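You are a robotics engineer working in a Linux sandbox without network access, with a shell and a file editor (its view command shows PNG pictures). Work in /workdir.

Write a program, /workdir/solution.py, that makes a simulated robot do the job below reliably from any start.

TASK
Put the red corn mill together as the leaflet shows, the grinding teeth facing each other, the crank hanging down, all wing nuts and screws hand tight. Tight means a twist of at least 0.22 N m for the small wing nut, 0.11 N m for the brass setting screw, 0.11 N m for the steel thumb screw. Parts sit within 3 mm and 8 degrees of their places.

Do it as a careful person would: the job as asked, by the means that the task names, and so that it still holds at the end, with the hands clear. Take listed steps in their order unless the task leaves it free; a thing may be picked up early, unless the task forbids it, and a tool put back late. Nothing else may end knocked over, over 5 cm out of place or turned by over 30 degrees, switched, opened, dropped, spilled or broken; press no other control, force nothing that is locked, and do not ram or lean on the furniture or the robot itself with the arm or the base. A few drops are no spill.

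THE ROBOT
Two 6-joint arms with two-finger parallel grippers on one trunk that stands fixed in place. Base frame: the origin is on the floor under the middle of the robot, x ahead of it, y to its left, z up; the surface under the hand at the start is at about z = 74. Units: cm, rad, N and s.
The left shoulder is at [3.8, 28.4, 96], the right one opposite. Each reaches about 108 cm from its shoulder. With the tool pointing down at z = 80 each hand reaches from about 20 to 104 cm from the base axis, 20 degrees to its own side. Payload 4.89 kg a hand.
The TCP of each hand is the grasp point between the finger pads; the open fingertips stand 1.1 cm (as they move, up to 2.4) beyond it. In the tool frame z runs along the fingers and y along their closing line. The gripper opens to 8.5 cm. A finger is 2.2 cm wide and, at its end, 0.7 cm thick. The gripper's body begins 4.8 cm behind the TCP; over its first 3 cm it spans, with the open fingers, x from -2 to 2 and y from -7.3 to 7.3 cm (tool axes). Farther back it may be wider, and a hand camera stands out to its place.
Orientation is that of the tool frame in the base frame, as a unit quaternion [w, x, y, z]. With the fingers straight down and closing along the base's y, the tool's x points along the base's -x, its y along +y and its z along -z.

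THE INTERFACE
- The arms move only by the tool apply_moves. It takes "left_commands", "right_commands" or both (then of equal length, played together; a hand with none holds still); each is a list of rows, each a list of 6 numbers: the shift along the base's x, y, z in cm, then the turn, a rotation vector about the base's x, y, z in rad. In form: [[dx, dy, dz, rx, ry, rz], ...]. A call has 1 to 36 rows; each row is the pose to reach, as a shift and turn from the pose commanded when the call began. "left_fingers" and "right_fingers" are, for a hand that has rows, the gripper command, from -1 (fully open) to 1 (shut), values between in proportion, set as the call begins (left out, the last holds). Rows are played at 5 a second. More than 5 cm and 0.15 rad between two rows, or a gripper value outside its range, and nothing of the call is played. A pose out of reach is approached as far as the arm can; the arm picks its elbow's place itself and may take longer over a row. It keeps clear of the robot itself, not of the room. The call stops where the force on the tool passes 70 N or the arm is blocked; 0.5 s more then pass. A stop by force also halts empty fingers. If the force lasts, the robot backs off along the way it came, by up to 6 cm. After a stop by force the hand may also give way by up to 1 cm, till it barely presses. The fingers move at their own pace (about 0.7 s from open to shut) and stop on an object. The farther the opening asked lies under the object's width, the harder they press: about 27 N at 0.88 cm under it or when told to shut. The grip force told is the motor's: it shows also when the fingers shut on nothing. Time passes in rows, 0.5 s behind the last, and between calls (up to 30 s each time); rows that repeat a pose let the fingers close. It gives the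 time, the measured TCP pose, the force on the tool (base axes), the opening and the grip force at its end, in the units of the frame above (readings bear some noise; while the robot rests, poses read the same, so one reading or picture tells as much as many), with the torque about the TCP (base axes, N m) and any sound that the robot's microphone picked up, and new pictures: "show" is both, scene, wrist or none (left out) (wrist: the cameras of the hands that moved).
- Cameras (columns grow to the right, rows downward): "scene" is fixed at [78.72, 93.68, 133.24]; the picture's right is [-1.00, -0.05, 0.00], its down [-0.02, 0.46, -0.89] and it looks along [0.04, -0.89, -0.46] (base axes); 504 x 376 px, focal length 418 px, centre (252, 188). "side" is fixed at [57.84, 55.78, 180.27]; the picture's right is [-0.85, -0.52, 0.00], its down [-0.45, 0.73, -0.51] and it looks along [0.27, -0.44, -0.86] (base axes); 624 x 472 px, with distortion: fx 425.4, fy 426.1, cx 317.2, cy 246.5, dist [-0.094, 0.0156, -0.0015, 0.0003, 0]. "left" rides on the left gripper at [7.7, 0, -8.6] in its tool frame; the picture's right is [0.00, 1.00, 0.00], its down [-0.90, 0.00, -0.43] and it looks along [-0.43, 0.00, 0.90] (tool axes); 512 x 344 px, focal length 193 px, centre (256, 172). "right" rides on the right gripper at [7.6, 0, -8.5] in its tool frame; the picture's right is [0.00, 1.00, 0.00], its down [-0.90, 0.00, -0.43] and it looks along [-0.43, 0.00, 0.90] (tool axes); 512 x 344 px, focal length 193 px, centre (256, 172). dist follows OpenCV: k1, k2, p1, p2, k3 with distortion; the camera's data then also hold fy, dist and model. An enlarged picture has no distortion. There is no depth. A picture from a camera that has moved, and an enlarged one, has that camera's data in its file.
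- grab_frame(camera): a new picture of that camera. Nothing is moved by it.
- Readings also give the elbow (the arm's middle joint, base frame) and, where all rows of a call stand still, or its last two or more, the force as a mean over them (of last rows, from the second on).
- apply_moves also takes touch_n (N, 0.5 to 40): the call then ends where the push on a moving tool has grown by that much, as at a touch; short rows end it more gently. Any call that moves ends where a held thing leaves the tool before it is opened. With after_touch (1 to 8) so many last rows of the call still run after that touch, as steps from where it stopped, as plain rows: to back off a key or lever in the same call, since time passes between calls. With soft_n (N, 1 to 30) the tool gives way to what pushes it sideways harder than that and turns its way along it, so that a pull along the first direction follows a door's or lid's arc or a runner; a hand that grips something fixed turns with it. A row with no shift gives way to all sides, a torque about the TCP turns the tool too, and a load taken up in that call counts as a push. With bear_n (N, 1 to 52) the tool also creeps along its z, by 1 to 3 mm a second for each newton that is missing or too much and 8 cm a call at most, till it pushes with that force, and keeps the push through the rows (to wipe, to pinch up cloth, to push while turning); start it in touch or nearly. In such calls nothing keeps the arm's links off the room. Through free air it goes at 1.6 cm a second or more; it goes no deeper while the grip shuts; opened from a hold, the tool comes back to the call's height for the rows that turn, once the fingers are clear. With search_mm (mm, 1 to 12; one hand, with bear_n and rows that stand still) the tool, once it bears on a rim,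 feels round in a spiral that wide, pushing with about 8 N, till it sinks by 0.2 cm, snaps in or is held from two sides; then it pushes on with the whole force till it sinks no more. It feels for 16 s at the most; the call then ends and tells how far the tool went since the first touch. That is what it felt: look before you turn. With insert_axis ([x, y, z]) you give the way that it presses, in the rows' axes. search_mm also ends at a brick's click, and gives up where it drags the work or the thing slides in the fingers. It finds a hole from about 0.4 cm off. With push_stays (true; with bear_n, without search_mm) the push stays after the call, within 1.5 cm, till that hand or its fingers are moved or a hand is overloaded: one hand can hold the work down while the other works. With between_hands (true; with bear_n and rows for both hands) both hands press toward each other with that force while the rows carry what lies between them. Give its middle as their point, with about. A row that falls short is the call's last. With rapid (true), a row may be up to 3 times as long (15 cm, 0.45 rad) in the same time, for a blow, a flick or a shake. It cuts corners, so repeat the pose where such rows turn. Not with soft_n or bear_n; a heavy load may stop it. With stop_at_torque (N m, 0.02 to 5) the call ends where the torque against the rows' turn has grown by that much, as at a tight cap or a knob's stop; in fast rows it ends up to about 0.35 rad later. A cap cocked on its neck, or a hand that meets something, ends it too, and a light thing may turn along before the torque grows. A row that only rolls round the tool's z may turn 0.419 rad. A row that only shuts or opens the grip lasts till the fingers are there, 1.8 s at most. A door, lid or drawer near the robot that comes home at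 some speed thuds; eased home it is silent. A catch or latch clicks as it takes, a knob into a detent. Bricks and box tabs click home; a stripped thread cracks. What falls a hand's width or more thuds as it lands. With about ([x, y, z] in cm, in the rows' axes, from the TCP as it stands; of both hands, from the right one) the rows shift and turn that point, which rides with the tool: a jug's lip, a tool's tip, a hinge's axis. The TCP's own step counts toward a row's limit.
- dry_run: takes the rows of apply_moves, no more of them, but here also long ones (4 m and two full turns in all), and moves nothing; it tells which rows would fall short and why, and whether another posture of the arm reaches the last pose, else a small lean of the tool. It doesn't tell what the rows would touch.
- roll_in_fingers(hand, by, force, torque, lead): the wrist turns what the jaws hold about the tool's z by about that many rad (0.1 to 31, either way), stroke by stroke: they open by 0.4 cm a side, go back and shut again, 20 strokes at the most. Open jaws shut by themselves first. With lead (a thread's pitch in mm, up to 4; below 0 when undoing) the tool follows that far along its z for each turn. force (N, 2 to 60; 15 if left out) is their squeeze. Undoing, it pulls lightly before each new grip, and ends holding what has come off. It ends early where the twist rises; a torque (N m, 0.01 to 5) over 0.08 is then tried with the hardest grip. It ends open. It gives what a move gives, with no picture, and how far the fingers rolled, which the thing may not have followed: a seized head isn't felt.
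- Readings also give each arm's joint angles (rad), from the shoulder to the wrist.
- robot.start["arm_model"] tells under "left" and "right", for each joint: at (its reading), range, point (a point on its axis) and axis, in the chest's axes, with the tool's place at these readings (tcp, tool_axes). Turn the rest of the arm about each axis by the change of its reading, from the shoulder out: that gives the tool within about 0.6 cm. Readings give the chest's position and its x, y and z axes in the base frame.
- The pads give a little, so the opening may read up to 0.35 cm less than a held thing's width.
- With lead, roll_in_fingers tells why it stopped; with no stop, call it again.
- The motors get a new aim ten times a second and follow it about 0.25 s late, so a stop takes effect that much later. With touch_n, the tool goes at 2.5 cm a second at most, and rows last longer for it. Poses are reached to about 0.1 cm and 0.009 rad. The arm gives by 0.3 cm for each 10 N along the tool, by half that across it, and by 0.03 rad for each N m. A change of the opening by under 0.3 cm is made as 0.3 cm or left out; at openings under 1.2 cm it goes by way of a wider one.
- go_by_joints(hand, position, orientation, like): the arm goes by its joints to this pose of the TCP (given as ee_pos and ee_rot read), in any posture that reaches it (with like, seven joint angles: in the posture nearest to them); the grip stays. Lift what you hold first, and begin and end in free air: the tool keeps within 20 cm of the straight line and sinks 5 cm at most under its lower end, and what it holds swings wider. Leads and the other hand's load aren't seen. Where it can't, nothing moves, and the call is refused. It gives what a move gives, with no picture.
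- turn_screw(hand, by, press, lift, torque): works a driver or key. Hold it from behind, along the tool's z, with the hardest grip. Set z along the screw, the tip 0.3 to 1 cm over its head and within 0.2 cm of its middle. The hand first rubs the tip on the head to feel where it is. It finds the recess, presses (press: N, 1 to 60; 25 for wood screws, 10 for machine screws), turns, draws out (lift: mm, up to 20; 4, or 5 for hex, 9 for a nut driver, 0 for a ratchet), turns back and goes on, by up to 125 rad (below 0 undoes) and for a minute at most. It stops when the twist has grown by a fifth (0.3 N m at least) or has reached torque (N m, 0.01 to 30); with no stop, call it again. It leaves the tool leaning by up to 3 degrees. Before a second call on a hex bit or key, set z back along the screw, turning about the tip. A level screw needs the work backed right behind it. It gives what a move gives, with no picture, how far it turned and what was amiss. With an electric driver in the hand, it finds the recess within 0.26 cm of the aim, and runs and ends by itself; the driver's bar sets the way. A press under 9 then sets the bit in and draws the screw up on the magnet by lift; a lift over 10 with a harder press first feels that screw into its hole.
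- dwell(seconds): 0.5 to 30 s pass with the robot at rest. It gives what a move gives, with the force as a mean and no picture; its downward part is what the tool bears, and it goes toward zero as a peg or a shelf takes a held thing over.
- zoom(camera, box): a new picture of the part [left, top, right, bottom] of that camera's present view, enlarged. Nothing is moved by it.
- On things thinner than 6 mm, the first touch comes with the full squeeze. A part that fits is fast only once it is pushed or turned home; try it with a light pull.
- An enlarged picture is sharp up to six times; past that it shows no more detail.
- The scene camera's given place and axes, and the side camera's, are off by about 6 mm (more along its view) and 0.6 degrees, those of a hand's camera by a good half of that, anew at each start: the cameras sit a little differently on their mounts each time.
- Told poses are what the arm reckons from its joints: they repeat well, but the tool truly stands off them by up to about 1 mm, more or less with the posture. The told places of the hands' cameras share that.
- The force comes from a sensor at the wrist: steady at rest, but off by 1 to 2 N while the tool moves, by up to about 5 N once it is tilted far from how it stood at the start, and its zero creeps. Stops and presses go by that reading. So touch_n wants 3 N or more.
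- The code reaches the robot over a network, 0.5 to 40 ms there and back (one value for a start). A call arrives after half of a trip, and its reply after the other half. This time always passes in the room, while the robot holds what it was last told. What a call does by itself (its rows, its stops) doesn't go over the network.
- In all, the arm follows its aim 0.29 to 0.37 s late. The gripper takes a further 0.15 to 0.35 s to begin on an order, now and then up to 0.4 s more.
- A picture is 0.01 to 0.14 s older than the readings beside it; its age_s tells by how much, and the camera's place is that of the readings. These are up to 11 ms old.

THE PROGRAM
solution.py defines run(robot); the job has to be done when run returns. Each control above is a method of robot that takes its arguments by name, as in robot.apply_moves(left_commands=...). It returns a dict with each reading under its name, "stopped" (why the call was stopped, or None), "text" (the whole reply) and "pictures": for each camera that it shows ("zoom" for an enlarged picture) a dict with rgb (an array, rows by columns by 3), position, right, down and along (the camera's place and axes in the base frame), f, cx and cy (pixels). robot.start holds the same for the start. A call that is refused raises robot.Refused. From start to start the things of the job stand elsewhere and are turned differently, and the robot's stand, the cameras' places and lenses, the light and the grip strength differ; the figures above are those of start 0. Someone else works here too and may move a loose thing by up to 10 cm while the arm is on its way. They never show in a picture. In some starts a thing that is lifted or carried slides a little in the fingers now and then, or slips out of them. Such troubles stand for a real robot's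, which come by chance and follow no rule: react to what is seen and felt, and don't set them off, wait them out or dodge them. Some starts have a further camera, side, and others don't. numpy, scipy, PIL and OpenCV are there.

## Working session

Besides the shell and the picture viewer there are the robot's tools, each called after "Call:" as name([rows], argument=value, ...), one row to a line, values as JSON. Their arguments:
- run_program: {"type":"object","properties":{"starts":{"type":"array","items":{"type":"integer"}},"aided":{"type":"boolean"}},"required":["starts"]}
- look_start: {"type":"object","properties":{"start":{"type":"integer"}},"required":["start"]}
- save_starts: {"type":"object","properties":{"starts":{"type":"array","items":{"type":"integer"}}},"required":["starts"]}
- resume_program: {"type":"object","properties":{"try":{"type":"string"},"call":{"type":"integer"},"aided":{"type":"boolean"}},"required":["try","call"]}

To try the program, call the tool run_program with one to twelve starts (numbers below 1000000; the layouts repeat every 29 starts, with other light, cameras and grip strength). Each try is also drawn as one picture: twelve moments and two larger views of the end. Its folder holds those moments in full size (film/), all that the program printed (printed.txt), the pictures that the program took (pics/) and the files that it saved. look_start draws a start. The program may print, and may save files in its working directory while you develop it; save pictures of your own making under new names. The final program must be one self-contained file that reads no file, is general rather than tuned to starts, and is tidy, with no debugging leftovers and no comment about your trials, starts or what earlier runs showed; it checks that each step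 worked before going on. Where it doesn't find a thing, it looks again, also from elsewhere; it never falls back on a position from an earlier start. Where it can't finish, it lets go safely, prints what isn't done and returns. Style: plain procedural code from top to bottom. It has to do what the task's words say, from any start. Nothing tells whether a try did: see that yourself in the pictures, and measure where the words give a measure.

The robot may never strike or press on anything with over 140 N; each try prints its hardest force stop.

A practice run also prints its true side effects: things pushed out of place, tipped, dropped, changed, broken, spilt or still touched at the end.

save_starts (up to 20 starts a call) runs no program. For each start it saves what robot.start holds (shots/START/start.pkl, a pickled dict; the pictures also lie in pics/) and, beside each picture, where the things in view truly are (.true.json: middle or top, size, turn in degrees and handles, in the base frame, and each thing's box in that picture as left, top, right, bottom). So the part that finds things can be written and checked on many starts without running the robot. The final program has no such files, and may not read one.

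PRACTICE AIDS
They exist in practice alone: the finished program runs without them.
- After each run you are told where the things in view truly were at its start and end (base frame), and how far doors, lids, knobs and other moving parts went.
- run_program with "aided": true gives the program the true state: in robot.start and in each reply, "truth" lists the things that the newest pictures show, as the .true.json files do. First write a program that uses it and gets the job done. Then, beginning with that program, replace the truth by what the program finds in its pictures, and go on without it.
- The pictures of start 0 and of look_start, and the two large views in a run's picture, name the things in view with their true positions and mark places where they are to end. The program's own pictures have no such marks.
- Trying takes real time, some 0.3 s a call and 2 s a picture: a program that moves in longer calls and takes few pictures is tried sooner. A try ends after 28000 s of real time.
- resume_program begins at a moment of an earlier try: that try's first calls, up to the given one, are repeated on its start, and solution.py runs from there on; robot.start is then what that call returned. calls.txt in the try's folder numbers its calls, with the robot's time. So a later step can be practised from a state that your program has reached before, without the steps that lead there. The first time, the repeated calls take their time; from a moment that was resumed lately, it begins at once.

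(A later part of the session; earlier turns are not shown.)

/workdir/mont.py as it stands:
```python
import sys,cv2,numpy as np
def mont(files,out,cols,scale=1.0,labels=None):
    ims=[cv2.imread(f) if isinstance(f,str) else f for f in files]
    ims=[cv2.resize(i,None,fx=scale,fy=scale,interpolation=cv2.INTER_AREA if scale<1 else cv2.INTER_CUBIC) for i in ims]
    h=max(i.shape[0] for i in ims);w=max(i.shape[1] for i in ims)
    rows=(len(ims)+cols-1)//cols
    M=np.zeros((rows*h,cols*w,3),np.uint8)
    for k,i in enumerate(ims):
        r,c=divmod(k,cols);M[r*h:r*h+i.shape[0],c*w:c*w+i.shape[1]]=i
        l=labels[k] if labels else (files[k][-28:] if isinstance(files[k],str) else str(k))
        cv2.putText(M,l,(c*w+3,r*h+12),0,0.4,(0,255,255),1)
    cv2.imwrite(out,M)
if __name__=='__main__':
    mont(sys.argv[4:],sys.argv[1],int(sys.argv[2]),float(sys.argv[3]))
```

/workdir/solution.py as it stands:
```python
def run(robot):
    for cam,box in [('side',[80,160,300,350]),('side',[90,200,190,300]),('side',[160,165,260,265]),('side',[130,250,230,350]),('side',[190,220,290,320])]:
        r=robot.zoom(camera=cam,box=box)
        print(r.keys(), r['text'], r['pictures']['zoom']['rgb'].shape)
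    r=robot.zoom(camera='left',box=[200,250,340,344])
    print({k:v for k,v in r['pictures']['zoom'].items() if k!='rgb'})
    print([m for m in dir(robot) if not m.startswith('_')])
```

View /workdir/v/a.png

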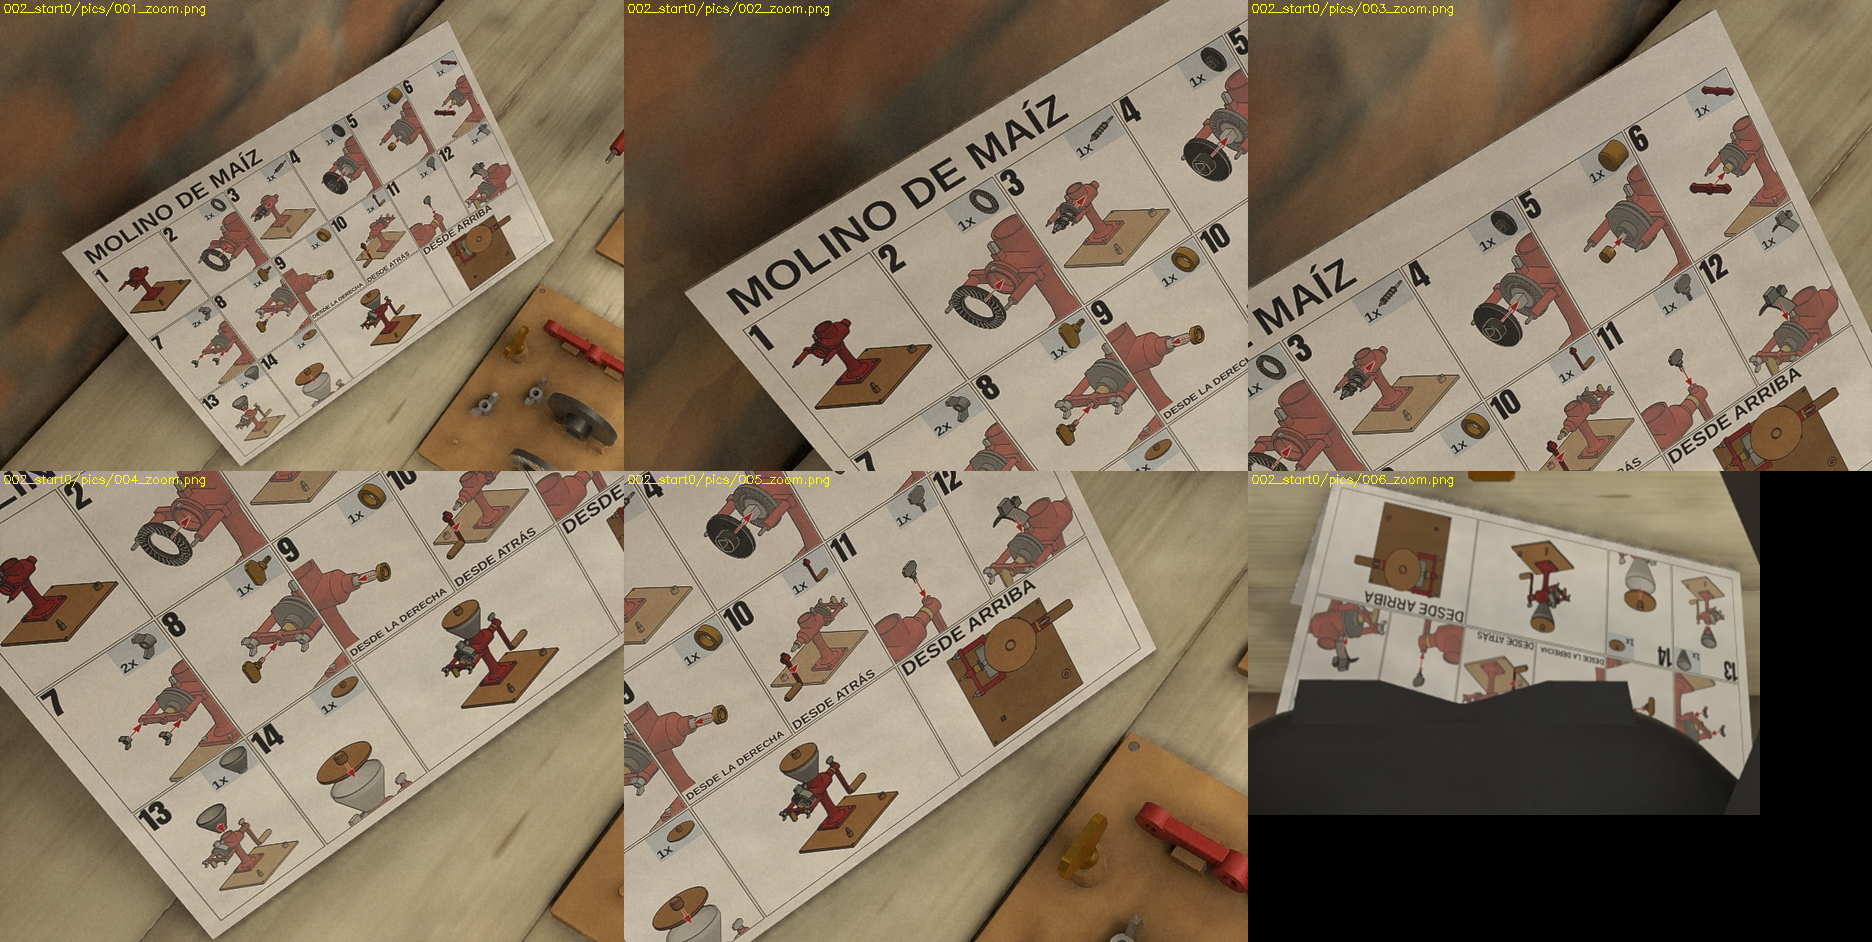

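View /workdir/runs/002_start0/film.png

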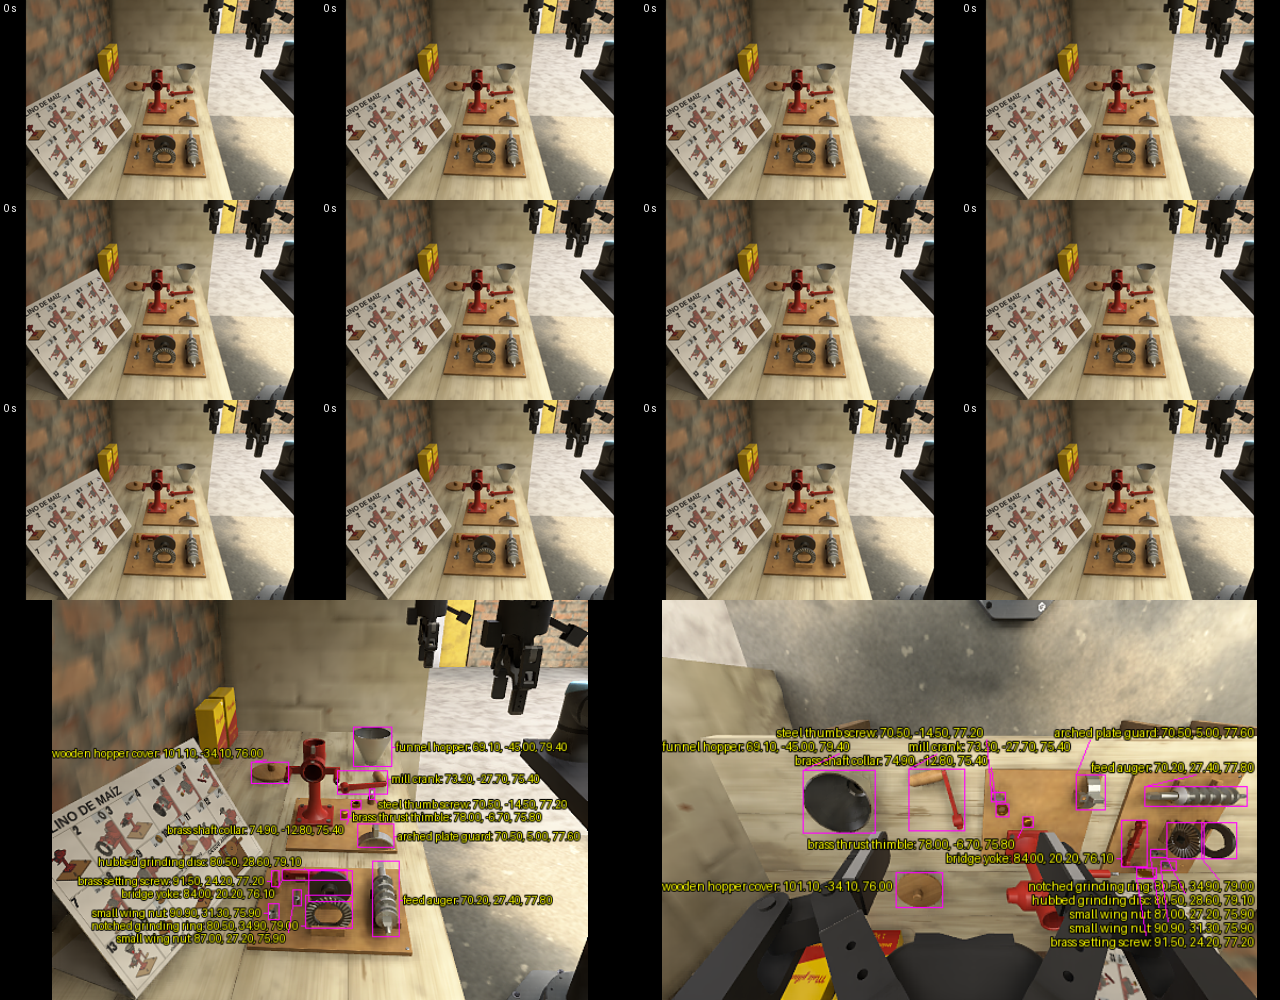

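```bash
cd /workdir; cat > lib0.py <<'E'
import numpy as np, cv2, pickle
from scipy.spatial.transform import Rotation as Rot
np.set_printoptions(precision=2,suppress=True,linewidth=200)
S={}
def A(*a): return np.array(a,float)
def unit(v): v=np.asarray(v,float); return v/np.linalg.norm(v)
def q2R(q): return Rot.from_quat([q[1],q[2],q[3],q[0]]).as_matrix()
def R2q(R): q=Rot.from_matrix(R).as_quat(); return [float(q[3]),float(q[0]),float(q[1]),float(q[2])]
def rv(v): return Rot.from_rotvec(v).as_matrix()
def frame(z,x):
    z=unit(z); x=np.asarray(x,float); x=unit(x-z*(x@z)); return np.c_[x,np.cross(z,x),z]
def init(robot):
    S['robot']=robot; S['last']=robot.start; S['cmd']={}
    for h in('left','right'): S['cmd'][h]=meas(h)
def meas(h):
    r=S['last']; return np.array(r[h+'_ee_pos']),q2R(r[h+'_ee_rot'])
def note(r):
    S['last']={**S['last'],**r}; return r
def move(h,p=None,R=None,v=4.0,w=0.14,grip=None,hold=0,**kw):
    p0,R0=S['cmd'][h]
    p=p0 if p is None else np.asarray(p,float); R=R0 if R is None else R
    d=p-p0; a=Rot.from_matrix(R@R0.T).as_rotvec()
    n=max(1,int(np.ceil(max(np.linalg.norm(d)/v,np.linalg.norm(a)/w))))
    if n+hold>36:
        move(h,p0+d/2,rv(a/2)@R0,v,w,grip,0,**kw); return move(h,p,R,v,w,None,hold,**kw)
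    rows=[[float(x) for x in np.r_[d,a]*min(k+1,n)/n] for k in range(n+hold)]
    kw[h+'_commands']=rows
    if grip is not None: kw[h+'_fingers']=grip
    r=note(S['robot'].apply_moves(**kw))
    S['cmd'][h]=(p,R)
    if r['stopped']:
        print('STOP',h,r['stopped']); S['cmd'][h]=meas(h)
    return r
def gj(h,p,R,like=None):
    kw={} if like is None else {'like':[float(x) for x in like]}
    r=note(S['robot'].go_by_joints(hand=h,position=[float(x) for x in p],orientation=R2q(R),**kw))
    S['cmd'][h]=(np.asarray(p,float),R); return r
CAMP=A(7.65,0,-8.55); CAMR=np.c_[A(0,1,0),A(-0.9025,0,-0.4307),A(-0.4307,0,0.9025)]
def proj(c,P):
    d=np.asarray(P,float)-c['position']; z=d@c['along']
    return np.stack([c['cx']+c['f']*(d@c['right'])/z,c['cy']+c['f']*(d@c['down'])/z],-1)
def cam_of(h):
    p,R=meas(h); C=R@CAMR
    return dict(position=p+R@CAMP,right=C[:,0],down=C[:,1],along=C[:,2],f=193.,cx=256.,cy=172.)
def zoom_at(h,P,half,c=None):
    c=c or cam_of(h); u=proj(c,P); z=(np.asarray(P)-c['position'])@c['along']
    hh=max(half*c['f']/z,28.7); hw=hh*512/344
    hh=min(hh,171);hw=min(hw,255)
    x=np.clip(u[0],hw,512-hw); y=np.clip(u[1],hh,344-hh)
    r=S['robot'].zoom(camera=h,box=[float(x-hw),float(y-hh),float(x+hw),float(y+hh)])
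    S['truth']=r.get('truth')
    return r['pictures']['zoom']
def look_pose(P,d,dist,xh):
    # tool pose whose camera sees P from direction d at dist, above the fingers
    R=frame(d,xh)@rv(A(0,0.55,0))
    cam=np.asarray(P,float)-unit(d)*dist
    return cam-R@CAMP,R
def st(h,tag=''):
    r=S['last']; print(tag,h,'t',r['time_s'],'p',r[h+'_ee_pos'],'F',r[h+'_force'],'T',r[h+'_torque'],'w',r[h+'_gripper_width'],r[h+'_finger_force'],'q',r[h+'_joint angles'])
DOWN=frame([0,0,-1],[-1,0,0])
E
cat > mk.sh <<'E'
#!/bin/bash
cat "$@" > /workdir/solution.py
E
chmod +x mk.sh
cat > e1.py <<'E'
def run(robot):
    init(robot)
    print(robot.start['truth'])
    # leaflet
    R=frame([1,0.25,-0.35],[0,0,1])
    move('left',[70,22,112])
    move('left',[72,22,108],rv(A(0,0,0.25))@rv(A(0,-0.6,0))@DOWN,show='wrist')
    st('left')
    print(S['last']['text'])
    c=cam_of('left')
    robot.grab_frame(camera='left')
    for x in (170,256,340):
      for y in (100,150,200):
        robot.zoom(camera='left',box=[x-48,y-32,x+48,y+32])
E
./mk.sh lib0.py e1.py
```

```text
(no output)
```

Call:
run_program(starts=[0], aided=true)

```text
start 0: the program ran to its end; ended at 4 s after 12 calls; force stops 0; side effects: none; picture: runs/003_start0/film.png
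truly, at the start (base frame, cm): notched grinding ring middle [80.5, 34.9, 79.0], turned 90.0 degrees; feed auger middle [70.2, 27.4, 77.8], turned 0.0 degrees; hubbed grinding disc middle [80.5, 28.6, 79.1], turned 90.0 degrees; brass thrust thimble middle [78.0, -6.7, 75.8], turned -76.0 degrees; bridge yoke middle [84.0, 20.2, 76.1], turned 91.0 degrees; brass shaft collar middle [74.9, -12.8, 75.4], turned -56.0 degrees; mill crank middle [73.2, -27.7, 75.4], turned -76.0 degrees; arched plate guard middle [70.5, 5.0, 77.6], turned -90.0 degrees; funnel hopper middle [69.1, -45.0, 79.4], turned -95.0 degrees; wooden hopper cover middle [101.1, -34.1, 76.0], turned -60.0 degrees; small wing nut middle [87.0, 27.2, 75.9], turned -93.0 degrees; small wing nut middle [90.9, 31.3, 75.9], turned -108.0 degrees; brass setting screw middle [91.5, 24.2, 77.2], turned -90.0 degrees; steel thumb screw middle [70.5, -14.5, 77.2], turned -90.0 degrees
truly, at the end (base frame, cm): notched grinding ring middle [80.5, 34.9, 79.0], turned 90.0 degrees; feed auger middle [70.2, 27.4, 77.8], turned 0.0 degrees; hubbed grinding disc middle [80.5, 28.6, 79.1], turned 90.0 degrees; brass thrust thimble middle [78.0, -6.7, 75.8], turned -76.0 degrees; bridge yoke middle [84.0, 20.2, 76.1], turned 91.0 degrees; brass shaft collar middle [74.9, -12.8, 75.4], turned -56.0 degrees; mill crank middle [73.2, -27.7, 75.4], turned -76.0 degrees; arched plate guard middle [70.5, 5.0, 77.6], turned -90.0 degrees; funnel hopper middle [69.1, -45.0, 79.4], turned -95.0 degrees; wooden hopper cover middle [101.1, -34.1, 76.0], turned -60.0 degrees; small wing nut middle [87.0, 27.2, 75.9], turned -93.0 degrees; small wing nut middle [90.9, 31.3, 75.9], turned -108.0 degrees; brass setting screw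 middle [91.5, 24.2, 77.2], turned -90.0 degrees; steel thumb screw middle [70.5, -14.5, 77.2], turned -90.0 degrees
1], 'size': [8.1, 8.1, 2.1], 'yaw': 90.0, 'tilt': 90, 'foot_top_z': [75.0, 83.1]}, {'name': 'brass thrust thimble', 'centre': [78.0, -6.7, 75.8], 'size': [2.0, 2.0, 1.6], 'yaw': -76.0, 'tilt': 0, 'foot_top_z': [75.0, 76.6]}, {'name': 'bridge yoke', 'centre': [84.0, 20.2, 76.1], 'size': [2.1, 13.3, 1.4], 'yaw': 91.0, 'tilt': 90, 'foot_top_z': [75.0, 77.1]}, {'name': 'brass shaft collar', 'centre': [74.9, -12.8, 75.4], 'size': [2.7, 2.7, 0.9], 'yaw': -56.0, 'tilt': 0, 'foot_top_z': [75.0, 75.9]}, {'name': 'mill crank', 'centre': [73.2, -27.7, 75.4], 'size': [9.0, 2.8, 15.6], 'yaw': -76.0, 'tilt': 90, 'foot_top_z': [74.0, 76.8]}, {'name': 'arched plate guard', 'centre': [70.5, 5.0, 77.6], 'size': [4.6, 8.3, 4.8], 'yaw': -90.0, 'tilt': 3, 'foot_top_z': [75.1, 80.1]}, {'name': 'funnel hopper', 'centre': [69.1, -45.0, 79.4], 'size': [12.3, 12.3, 10.8], 'yaw': -95.0, 'tilt': 0, 'foot_top_z': [74.0, 84.8]}, {'name': 'wooden hopper cover', 'centre': [101.1, -34.1, 76.0], 'size': [13.0, 13.0, 4.1], 'yaw': -60.0, 'tilt': 0, 'foot_top_z': [74.0, 78.1]}, {'name': 'small wing nut', 'centre': [87.0, 27.2, 75.9], 'size': [3.4, 1.6, 1.9], 'yaw': -93.0, 'tilt': 0, 'foot_top_z': [75.0, 76.9]}, {'name': 'small wing nut', 'centre': [90.9, 31.3, 75.9], 'size': [3.4, 1.6, 1.9], 'yaw': -108.0, 'tilt': 0, 'foot_top_z': [75.0, 76.9]}, {'name': 'brass setting screw', 'centre': [91.5, 24.2, 77.2], 'size': [4.0, 1.5, 4.0], 'yaw': -90.0, 'tilt': 0, 'foot_top_z': [75.2, 79.2]}, {'name': 'steel thumb screw', 'centre': [70.5, -14.5, 77.2], 'size': [2.8, 1.3, 4.0], 'yaw': -90.0, 'tilt': 0, 'foot_top_z': [75.2, 79.2]}]
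 left t 3.4 p [72.03, 22.02, 108.06] F [0.3, -0.1, 0.4] T [-0.03, 0.05, 0.04] w 8.5 0.1 q [0.182, 0.265, 0.0, 1.677, 2.498, 1.81, 0.363]
time_s: 3.4
left_ee_pos: [72.03, 22.02, 108.06]
left_ee_rot: [0.293, -0.118, 0.948, 0.036]
left_force: [0.3, -0.1, 0.4]
left_torque: [-0.03, 0.05, 0.04]
left_gripper_width: 8.5
left_finger_force: 0.1
left_joint angles: [0.182, 0.265, 0.0, 1.677, 2.498, 1.81, 0.363]
left_elbow: [16.8, 39.32, 136.99]
right_ee_pos: [58.3, -22.24, 112.11]
right_ee_rot: [0.0, 0.0, 1.0, 0.0]
right_force: [0.0, -0.1, -0.1]
right_torque: [0.02, 0.01, -0.01]
right_gripper_width: 8.5
right_finger_force: 0.1
right_joint angles: [0.119, 0.122, 0.0, 1.497, 1.618, 1.571, 0.119]
right_elbow: [11.0, -40.7, 138.19]
left joints allow a turn about the tool's z of: [3.316, -2.618]
chest position: [0.0, -0.0, 96.0]
chest axes: [[1.0, 0.0, 0.0], [0.0, 1.0, 0.0], [0.0, 0.0, 1.0]]
```

```bash
cd /workdir; ls runs/003_start0/pics/*.png; python3 mont.py v/a.png 4 1 runs/003_start0/pics/0*[1-9]_*.png runs/003_start0/pics/010*.png
```

```text
runs/003_start0/pics/000_left.png
runs/003_start0/pics/000_right.png
runs/003_start0/pics/000_scene.png
runs/003_start0/pics/000_side.png
runs/003_start0/pics/002_left.png
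runs/003_start0/pics/003_left.png
runs/003_start0/pics/004_zoom.png
runs/003_start0/pics/005_zoom.png
runs/003_start0/pics/006_zoom.png
runs/003_start0/pics/007_zoom.png
runs/003_start0/pics/008_zoom.png
runs/003_start0/pics/009_zoom.png
runs/003_start0/pics/010_zoom.png
runs/003_start0/pics/011_zoom.png
runs/003_start0/pics/012_zoom.png
```

View /workdir/v/a.png

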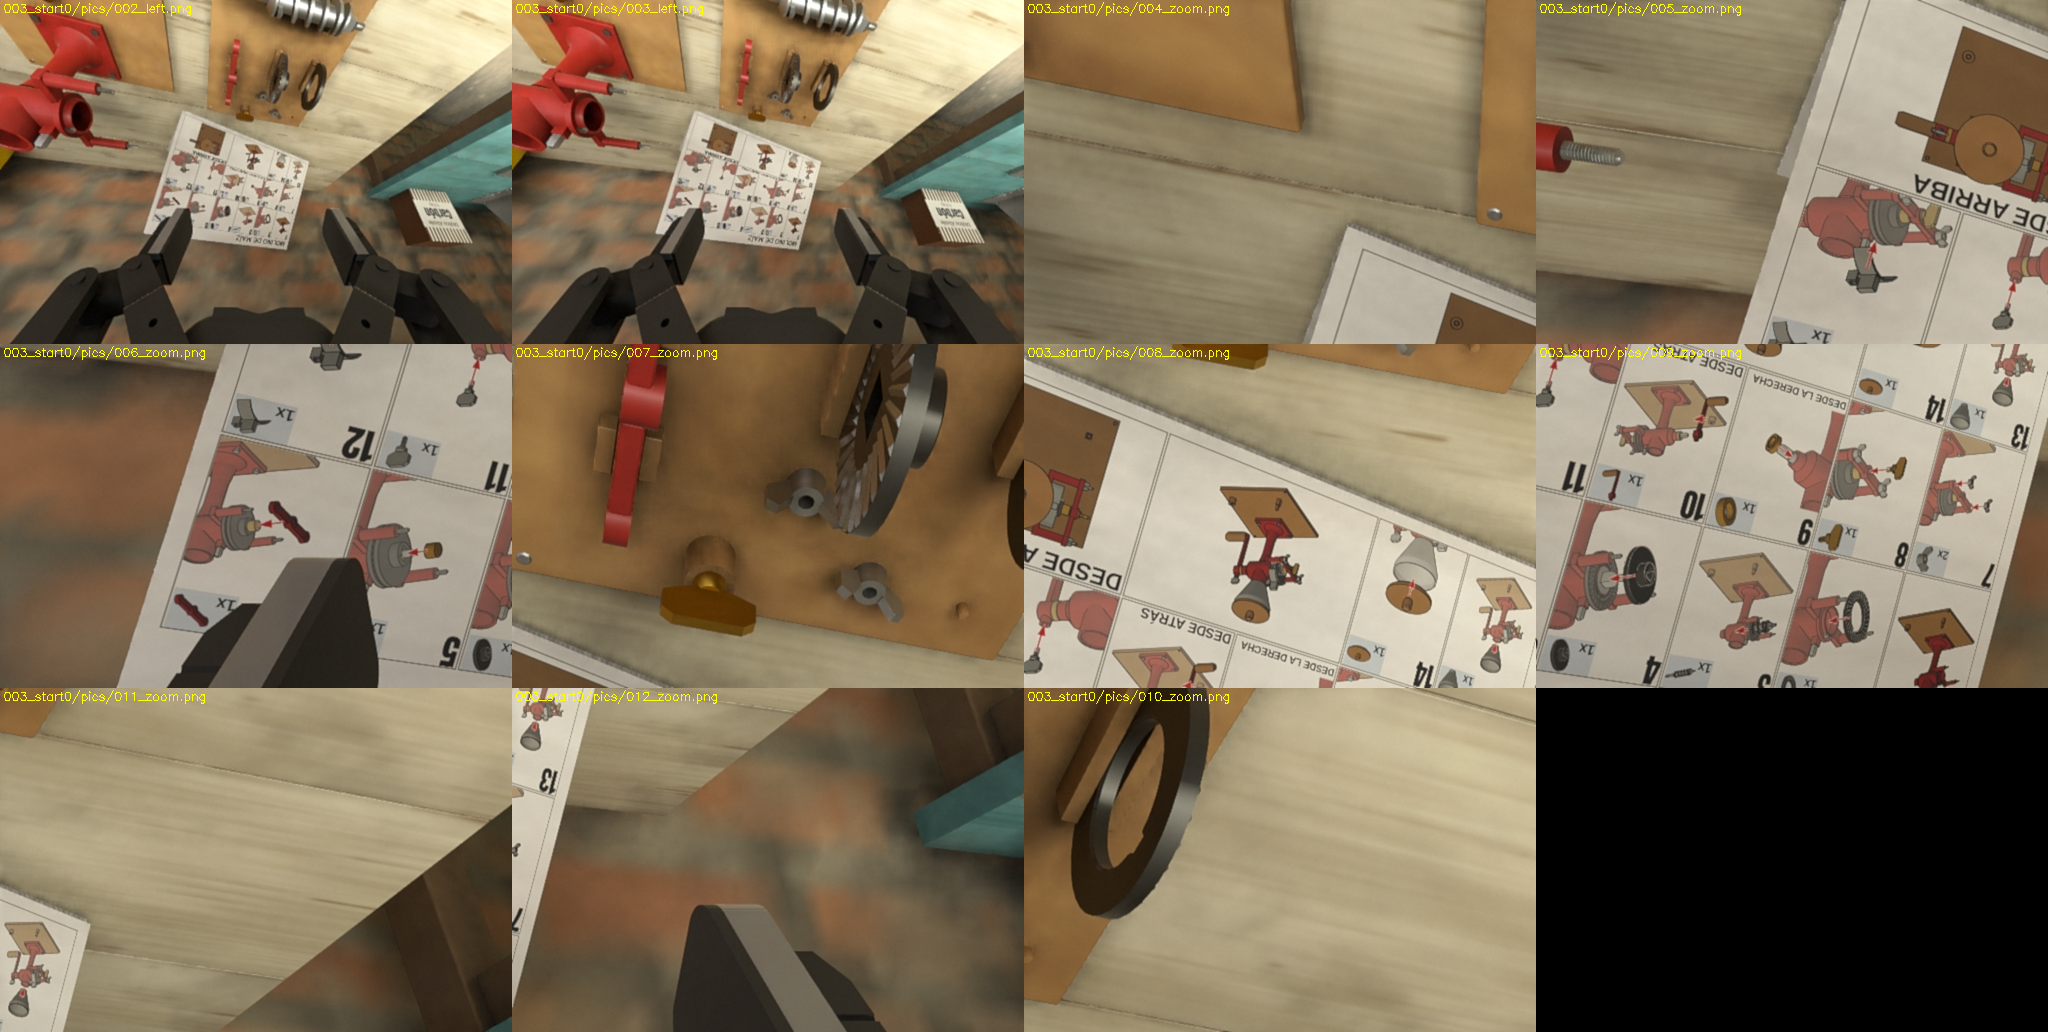

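```bash
cd /workdir; cat > kin.py <<'E'
def fk(h,q,full=False):
    m=S['model'][h]; R=np.eye(3); t=np.zeros(3); pts=[]; axs=[]
    for i in range(7):
        pt=np.array(m['point'][i]); ax=np.array(m['axis'][i])
        pts.append(R@pt+t); axs.append(R@ax)
        if i==2: continue
        Q=rv(ax/np.linalg.norm(ax)*(q[i]-m['at'][i]))
        t=t+R@(pt-Q@pt); R=R@Q
    c=A(0,0,96)
    p=R@np.array(m['tcp'])+t+c; Rt=R@np.array(m['tool_axes']).T
    if full: return p,Rt,np.array(pts)+c,np.array(axs)
    return p,Rt
def ik(h,p,R,q0):
    q=np.array(q0,float); lim=np.array(S['model'][h]['range'])
    for it in range(100):
        pp,RR,pts,axs=fk(h,q,True)
        e=np.r_[p-pp,30*Rot.from_matrix(R@RR.T).as_rotvec()]
        if np.linalg.norm(e)<0.02: return q
        J=np.c_[np.cross(axs,pp-pts),30*axs].T
        dq=J.T@np.linalg.solve(J@J.T+0.5*np.eye(6),e)
        q=np.clip(q+dq/max(1,np.abs(dq).max()/0.3),lim[:,0],lim[:,1])
    return None
def ik_all(h,p,R,n=60):
    rng=np.random.default_rng(0); lim=np.array(S['model'][h]['range']); out=[]
    for k in range(n):
        q=ik(h,np.asarray(p,float),R,rng.uniform(lim[:,0],lim[:,1]))
        if q is not None and all(np.abs(q-o).max()>0.1 for o in out): out.append(q)
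    return out
E
cat > off.py <<'E'
exec(open('/workdir/lib0.py').read()); exec(open('/workdir/kin.py').read())
import json,glob,sys
from mont import mont
S0=pickle.load(open('/workdir/shots/0/start.pkl','rb')); S['model']=S0['arm_model']
def load(f):
    c=json.load(open(f[:-4]+'.json')); c={k:(np.array(v) if isinstance(v,list) else v) for k,v in c.items()}
    c['rgb']=cv2.imread(f)[:,:,::-1].copy(); return c
def ray(c,u): return unit(c['along']+c['right']*(u[0]-c['cx'])/c['f']+c['down']*(u[1]-c['cy'])/c['f'])
def tri(obs):
    M=np.zeros((3,3));b=np.zeros(3)
    for c,u in obs:
        d=ray(c,u);P=np.eye(3)-np.outer(d,d);M+=P;b+=P@c['position']
    return np.linalg.solve(M,b)
def hit(c,u,ax,val):
    d=ray(c,u); return c['position']+d*(val-c['position'][ax])/d[ax]
E
python3 - <<'E'
exec(open('off.py').read())
print(fk('left',[0.182, 0.265, 0.0, 1.677, 2.498, 1.81, 0.363]))
c=load('runs/003_start0/pics/003_left.png'); s=load('shots/0/pics/000_scene.png')
print(tri([(c,(131,146)),(s,(222,164))]),tri([(c,(115,91)),(s,(270,167))]),tri([(c,(79,115)),(s,(247,161))]))
for h,p,z,x in [('left',[87,8,92],[0,-1,0],[0,0,1]),('left',[87,8,92],[0,-1,0],[-1,0,0]),('right',[87,-15,92],[0,1,0],[0,0,1]),('left',[87,8,92],[1,0,0],[0,0,1]),('right',[87,-15,92],[1,0,0],[0,0,1]),('left',[87,0,95],[0,0,-1],[0,1,0])]:
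    print(h,p,z,x)
    for q in ik_all(h,p,frame(z,x)): print('   ',q, fk(h,q,True)[2][3:].round(0).tolist())
E
```

```text
(array([ 72.05,  22.05, 108.1 ]), array([[-0.8 , -0.25,  0.55],
       [-0.2 ,  0.97,  0.14],
       [-0.56,  0.  , -0.83]]))
[89.62  5.97 92.79] [78.48  7.64 93.26] [84.29  1.36 92.12]
left [87, 8, 92] [0, -1, 0] [0, 0, 1]
    [-0.04  1.36  0.    0.29  0.06  0.04 -0.02] [[48.0, 43.0, 105.0], [87.0, 45.0, 102.0], [87.0, 32.0, 102.0], [87.0, 22.0, 92.0]]
left [87, 8, 92] [0, -1, 0] [-1, 0, 0]
    [-0.04  1.36  0.    0.29  0.06  0.04 -1.58] [[48.0, 43.0, 105.0], [87.0, 45.0, 102.0], [87.0, 32.0, 102.0], [87.0, 22.0, 92.0]]
    [-0.04  1.69  0.    0.12  3.36 -0.04  1.56] [[48.0, 43.0, 91.0], [86.0, 45.0, 82.0], [87.0, 32.0, 82.0], [87.0, 22.0, 92.0]]
right [87, -15, 92] [0, 1, 0] [0, 0, 1]
    [-0.13  1.31  0.    0.39  0.13  0.13  0.  ] [[47.0, -47.0, 107.0], [85.0, -52.0, 102.0], [87.0, -39.0, 102.0], [87.0, -29.0, 92.0]]
left [87, 8, 92] [1, 0, 0] [0, 0, 1]
    [ 0.34  0.86  0.    1.3   0.59 -1.91 -0.  ] [[36.0, 31.0, 124.0], [67.0, 20.0, 102.0], [63.0, 8.0, 102.0], [73.0, 8.0, 92.0]]
right [87, -15, 92] [1, 0, 0] [0, 0, 1]
    [ 0.23  0.79  0.    1.43  0.65 -1.8  -0.  ] [[35.0, -34.0, 126.0], [66.0, -27.0, 102.0], [63.0, -15.0, 102.0], [73.0, -15.0, 92.0]]
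left [87, 0, 95] [0, 0, -1] [0, 1, 0]
```

```bash
cd /workdir; cat > e1.py <<'E'
def view(h,P,d,dist,xh,halves,extra=()):
    p,R=look_pose(P,d,dist,xh)
    r=move(h,p,R,hold=1); st(h)
    c=S['robot'].grab_frame(camera=h)['pictures'][h]
    for hh in halves: zoom_at(h,P,hh,c)
    for Q,hh in extra: zoom_at(h,Q,hh,c)
def run(robot):
    init(robot); S['model']=robot.start['arm_model']
    move('right',[45,-40,112])
    # top of the mill
    view('left',[84,0,93],[0,0,-1],28,[-1,0,0],[10,4],[([84,5,93],4),([84,-8,93],4)])
    view('left',[84,0,93],[0.0,-0.7,-0.7],26,[-1,0,0],[8,4])
    move('left',[74,22,105])
    view('left',[84,0,92.5],[0,-1,0],28,[0,0,1],[8,4],[([78.5,5,92.5],2),([89.5,5,92.5],2)])
    move('left',[66,18,100])
    view('left',[84,0,92.5],[1,0,0],28,[0,0,1],[10,4],[([84,5,93],4),([84,-8,93],4),([84,0,77],6)])
    move('left',[50,30,112])
    move('left',None,DOWN)
    view('right',[84,-8,92.5],[0.2,0.7,-0.7],26,[-1,0,0],[8,4])
    move('right',[74,-25,105])
    view('right',[84,-8,92.5],[0,1,0],28,[0,0,1],[8,4])
E
./mk.sh lib0.py kin.py e1.py
python3 - <<'E'
exec(open('off.py').read())
for h,a in [('left',([84,0,93],[0,0,-1],28,[-1,0,0])),('left',([84,0,93],[0.0,-0.7,-0.7],26,[-1,0,0])),('left',([84,0,92.5],[0,-1,0],28,[0,0,1])),('left',([84,0,92.5],[1,0,0],28,[0,0,1])),('right',([84,-8,92.5],[0.2,0.7,-0.7],26,[-1,0,0])),('right',([84,-8,92.5],[0,1,0],28,[0,0,1]))]:
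    p,R=look_pose(*a); print(p,R[:,2],ik_all(h,p,R,20))
E
```

```text
[ 86.05   0.   109.71] [-0.52  0.   -0.85] []
[ 86.05  10.4  103.4 ] [-0.52 -0.6  -0.6 ] []
[84.   16.71 90.45] [ 0.   -0.85  0.52] []
[67.29  0.   90.45] [0.85 0.   0.52] [array([ 0.57,  0.93,  0.  ,  1.76,  1.76, -2.05, -0.32])]
[ 83.1  -18.48 102.98] [-0.34  0.66 -0.66] [array([-0.07,  1.1 ,  0.  ,  0.25,  0.82,  0.88, -0.41])]
[ 84.   -24.71  90.45] [0.   0.85 0.52] [array([-0.22,  1.38,  0.  ,  1.05,  2.76, -0.59,  1.97])]
```

```bash
cd /workdir; python3 - <<'E'
import re
s=open('lib0.py').read()
s=s.replace("def look_pose(P,d,dist,xh):","def look_pose(P,d,dist,xh,th=0.0):").replace("rv(A(0,0.55,0))","rv(A(0,th,0))")
open('lib0.py','w').write(s)
E
cat > e1.py <<'E'
def view(h,P,d,dist,xh,th,halves,extra=()):
    p,R=look_pose(P,d,dist,xh,th)
    r=move(h,p,R,hold=1); st(h)
    c=S['robot'].grab_frame(camera=h)['pictures'][h]
    for hh in halves: zoom_at(h,P,hh,c)
    for Q,hh in extra: zoom_at(h,Q,hh,c)
V=[('left',[84,0,93],[0.1,0,-1],24,[-1,0,0],-0.2,[10,4],[([84,5,93],4),([84,-8,93],4)]),
('left',[84,0,93],[0.0,-0.7,-0.7],26,[-1,0,0],-0.2,[8,4]),
('left',[84,0,92.5],[0.1,-1,-0.1],28,[-1,0,0],-0.1,[8,4],[([78.5,5,92.5],2),([89.5,5,92.5],2)]),
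('left',[84,0,92.5],[1,0,-0.1],28,[0,0,1],0.1,[10,4],[([84,5,93],4),([84,-8,93],4),([84,0,77],6)]),
('right',[84,-8,92.5],[0.2,0.7,-0.7],26,[-1,0,0],-0.2,[8,4]),
('right',[84,-8,92.5],[0.1,1,-0.1],28,[-1,0,0],-0.1,[8,4])]
def run(robot):
    init(robot); S['model']=robot.start['arm_model']
    move('right',[45,-40,112])
    view(*V[0]); view(*V[1]); view(*V[2])
    move('left',[66,18,100])
    view(*V[3])
    move('left',[50,30,112],DOWN)
    view(*V[4]); view(*V[5])
E
./mk.sh lib0.py kin.py e1.py
python3 - <<'E'
exec(open('off.py').read()); exec(open('e1.py').read())
for a in V:
    p,R=look_pose(*a[1:6]); print(p,R[:,2],ik_all(a[0],p,R,20))
E
```

```text
[ 91.44   0.   110.97] [ 0.3   0.   -0.96] []
[ 93.2   13.53 106.53] [ 0.2  -0.69 -0.69] [array([-0.02,  0.9 ,  0.  ,  0.71,  1.87,  0.8 ,  0.17])]
[90.42 20.89 94.59] [ 0.2  -0.98 -0.1 ] [array([-0.2 ,  1.01,  0.  ,  1.15,  2.16,  0.1 , -0.02])]
[64.69  0.   87.64] [1. 0. 0.] [array([ 0.63,  0.72,  0.  ,  1.74,  0.89, -2.2 , -0.  ])]
[ 89.22 -22.55 107.05] [ 0.39  0.65 -0.65] [array([-0.13,  0.66,  0.  ,  1.2 ,  2.29,  0.8 ,  0.21])]
[ 90.42 -28.89  94.59] [ 0.2   0.98 -0.1 ] [array([-0.3 ,  1.  ,  0.  ,  0.96,  1.17,  0.14, -0.81])]
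```

```bash
cd /workdir; sed -i "s/\[0.1,0,-1\],24,\[-1,0,0\],-0.2/[0.35,0,-1],24,[-1,0,0],-0.25/" e1.py; ./mk.sh lib0.py kin.py e1.py
python3 - <<'E'
exec(open('off.py').read()); exec(open('e1.py').read())
for a in V[:1]:
    p,R=look_pose(*a[1:6]); print(p,R[:,2],ik_all(a[0],p,R,20))
E
```

```text
[ 87.18   0.   112.77] [ 0.55  0.   -0.83] [array([0.39, 0.82, 0.  , 0.69, 2.06, 1.78, 0.33]), array([-2.42, -1.47,  0.  ,  0.69,  1.91, -1.2 ,  0.63])]
```

Call:
run_program(starts=[0])

```text
start 0: the program ran to its end; ended at 24 s after 34 calls; force stops 0; side effects: none; picture: runs/004_start0/film.png
truly, at the start (base frame, cm): notched grinding ring middle [80.5, 34.9, 79.0], turned 90.0 degrees; feed auger middle [70.2, 27.4, 77.8], turned 0.0 degrees; hubbed grinding disc middle [80.5, 28.6, 79.1], turned 90.0 degrees; brass thrust thimble middle [78.0, -6.7, 75.8], turned -76.0 degrees; bridge yoke middle [84.0, 20.2, 76.1], turned 91.0 degrees; brass shaft collar middle [74.9, -12.8, 75.4], turned -56.0 degrees; mill crank middle [73.2, -27.7, 75.4], turned -76.0 degrees; arched plate guard middle [70.5, 5.0, 77.6], turned -90.0 degrees; funnel hopper middle [69.1, -45.0, 79.4], turned -95.0 degrees; wooden hopper cover middle [101.1, -34.1, 76.0], turned -60.0 degrees; small wing nut middle [87.0, 27.2, 75.9], turned -93.0 degrees; small wing nut middle [90.9, 31.3, 75.9], turned -108.0 degrees; brass setting screw middle [91.5, 24.2, 77.2], turned -90.0 degrees; steel thumb screw middle [70.5, -14.5, 77.2], turned -90.0 degrees
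truly, at the end (base frame, cm): notched grinding ring middle [80.5, 34.9, 79.0], turned 90.0 degrees; feed auger middle [70.2, 27.4, 77.8], turned 0.0 degrees; hubbed grinding disc middle [80.5, 28.6, 79.1], turned 90.0 degrees; brass thrust thimble middle [78.0, -6.7, 75.8], turned -76.0 degrees; bridge yoke middle [84.0, 20.2, 76.1], turned 91.0 degrees; brass shaft collar middle [74.9, -12.8, 75.4], turned -56.0 degrees; mill crank middle [73.2, -27.7, 75.4], turned -76.0 degrees; arched plate guard middle [70.5, 5.0, 77.6], turned -90.0 degrees; funnel hopper middle [69.1, -45.0, 79.4], turned -95.0 degrees; wooden hopper cover middle [101.1, -34.1, 76.0], turned -60.0 degrees; small wing nut middle [87.0, 27.2, 75.9], turned -93.0 degrees; small wing nut middle [90.9, 31.3, 75.9], turned -108.0 degrees; brass setting screw middle [91.5, 24.2, 77.2], turned -90.0 degrees; steel thumb screw middle [70.5, -14.5, 77.2], turned -90.0 degrees; hulled maize box middle [123.0, -48.0, 83.5], turned -89.0 degrees
 left t 4.9 p [87.14, 0.02, 112.77] F [0.2, 0.1, 0.4] T [-0.04, 0.04, 0.01] w 8.5 0.1 q [0.387, 0.817, 0.0, 0.686, 2.054, 1.785, 0.33]
 left t 7.3 p [93.2, 13.54, 106.51] F [0.9, 0.4, 0.7] T [0.06, 0.13, -0.14] w 8.5 0.0 q [-0.021, 0.901, 0.0, 0.716, 1.878, 0.799, 0.166]
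 left t 9.4 p [90.46, 20.94, 94.62] F [2.9, -1.3, 1.9] T [0.34, 0.15, -0.43] w 8.5 0.1 q [-0.201, 1.014, 0.0, 1.155, 2.224, 0.096, 0.031]
 left t 12.9 p [65.96, 17.7, 99.81] F [2.9, -1.5, 1.7] T [0.3, 0.15, -0.44] w 8.5 0.0 q [-0.234, 0.454, 0.0, 2.005, 2.241, 0.079, -0.211]
 right t 22.0 p [89.19, -22.57, 107.06] F [0.0, 1.3, 0.5] T [-0.23, 0.04, -0.11] w 8.5 0.1 q [-0.133, 0.656, 0.0, 1.199, 2.285, 0.803, 0.215]
 right t 24.2 p [90.48, -28.93, 94.57] F [0.7, 1.2, -0.4] T [-0.05, 0.03, 0.06] w 8.5 0.2 q [-0.3, 1.009, 0.0, 0.944, 1.14, 0.134, -0.84]
```

```bash
cd /workdir; cat runs/004_start0/calls.txt | cut -c1-200| head -50; python3 mont.py v/a.png 4 1 $(ls runs/004_start0/pics/*.png | grep -v 000_ | head -13)
```

```text
1 1.9 s apply_moves
2 4.9 s apply_moves
3 5.0 s grab_frame
4 5.0 s zoom
5 5.0 s zoom
6 5.0 s zoom
7 5.1 s zoom
8 7.3 s apply_moves
9 7.4 s grab_frame
10 7.4 s zoom
11 7.4 s zoom
12 9.4 s apply_moves
13 9.5 s grab_frame
14 9.5 s zoom
15 9.5 s zoom
16 9.6 s zoom
17 9.6 s zoom
18 11.8 s apply_moves
19 12.9 s apply_moves
20 12.9 s grab_frame
21 13.0 s zoom
22 13.0 s zoom
23 13.0 s zoom
24 13.1 s zoom
25 13.1 s zoom
26 18.7 s apply_moves
27 22.0 s apply_moves
28 22.0 s grab_frame
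29 22.0 s zoom
30 22.1 s zoom
31 24.2 s apply_moves
32 24.3 s grab_frame
33 24.3 s zoom
34 24.3 s zoom
```

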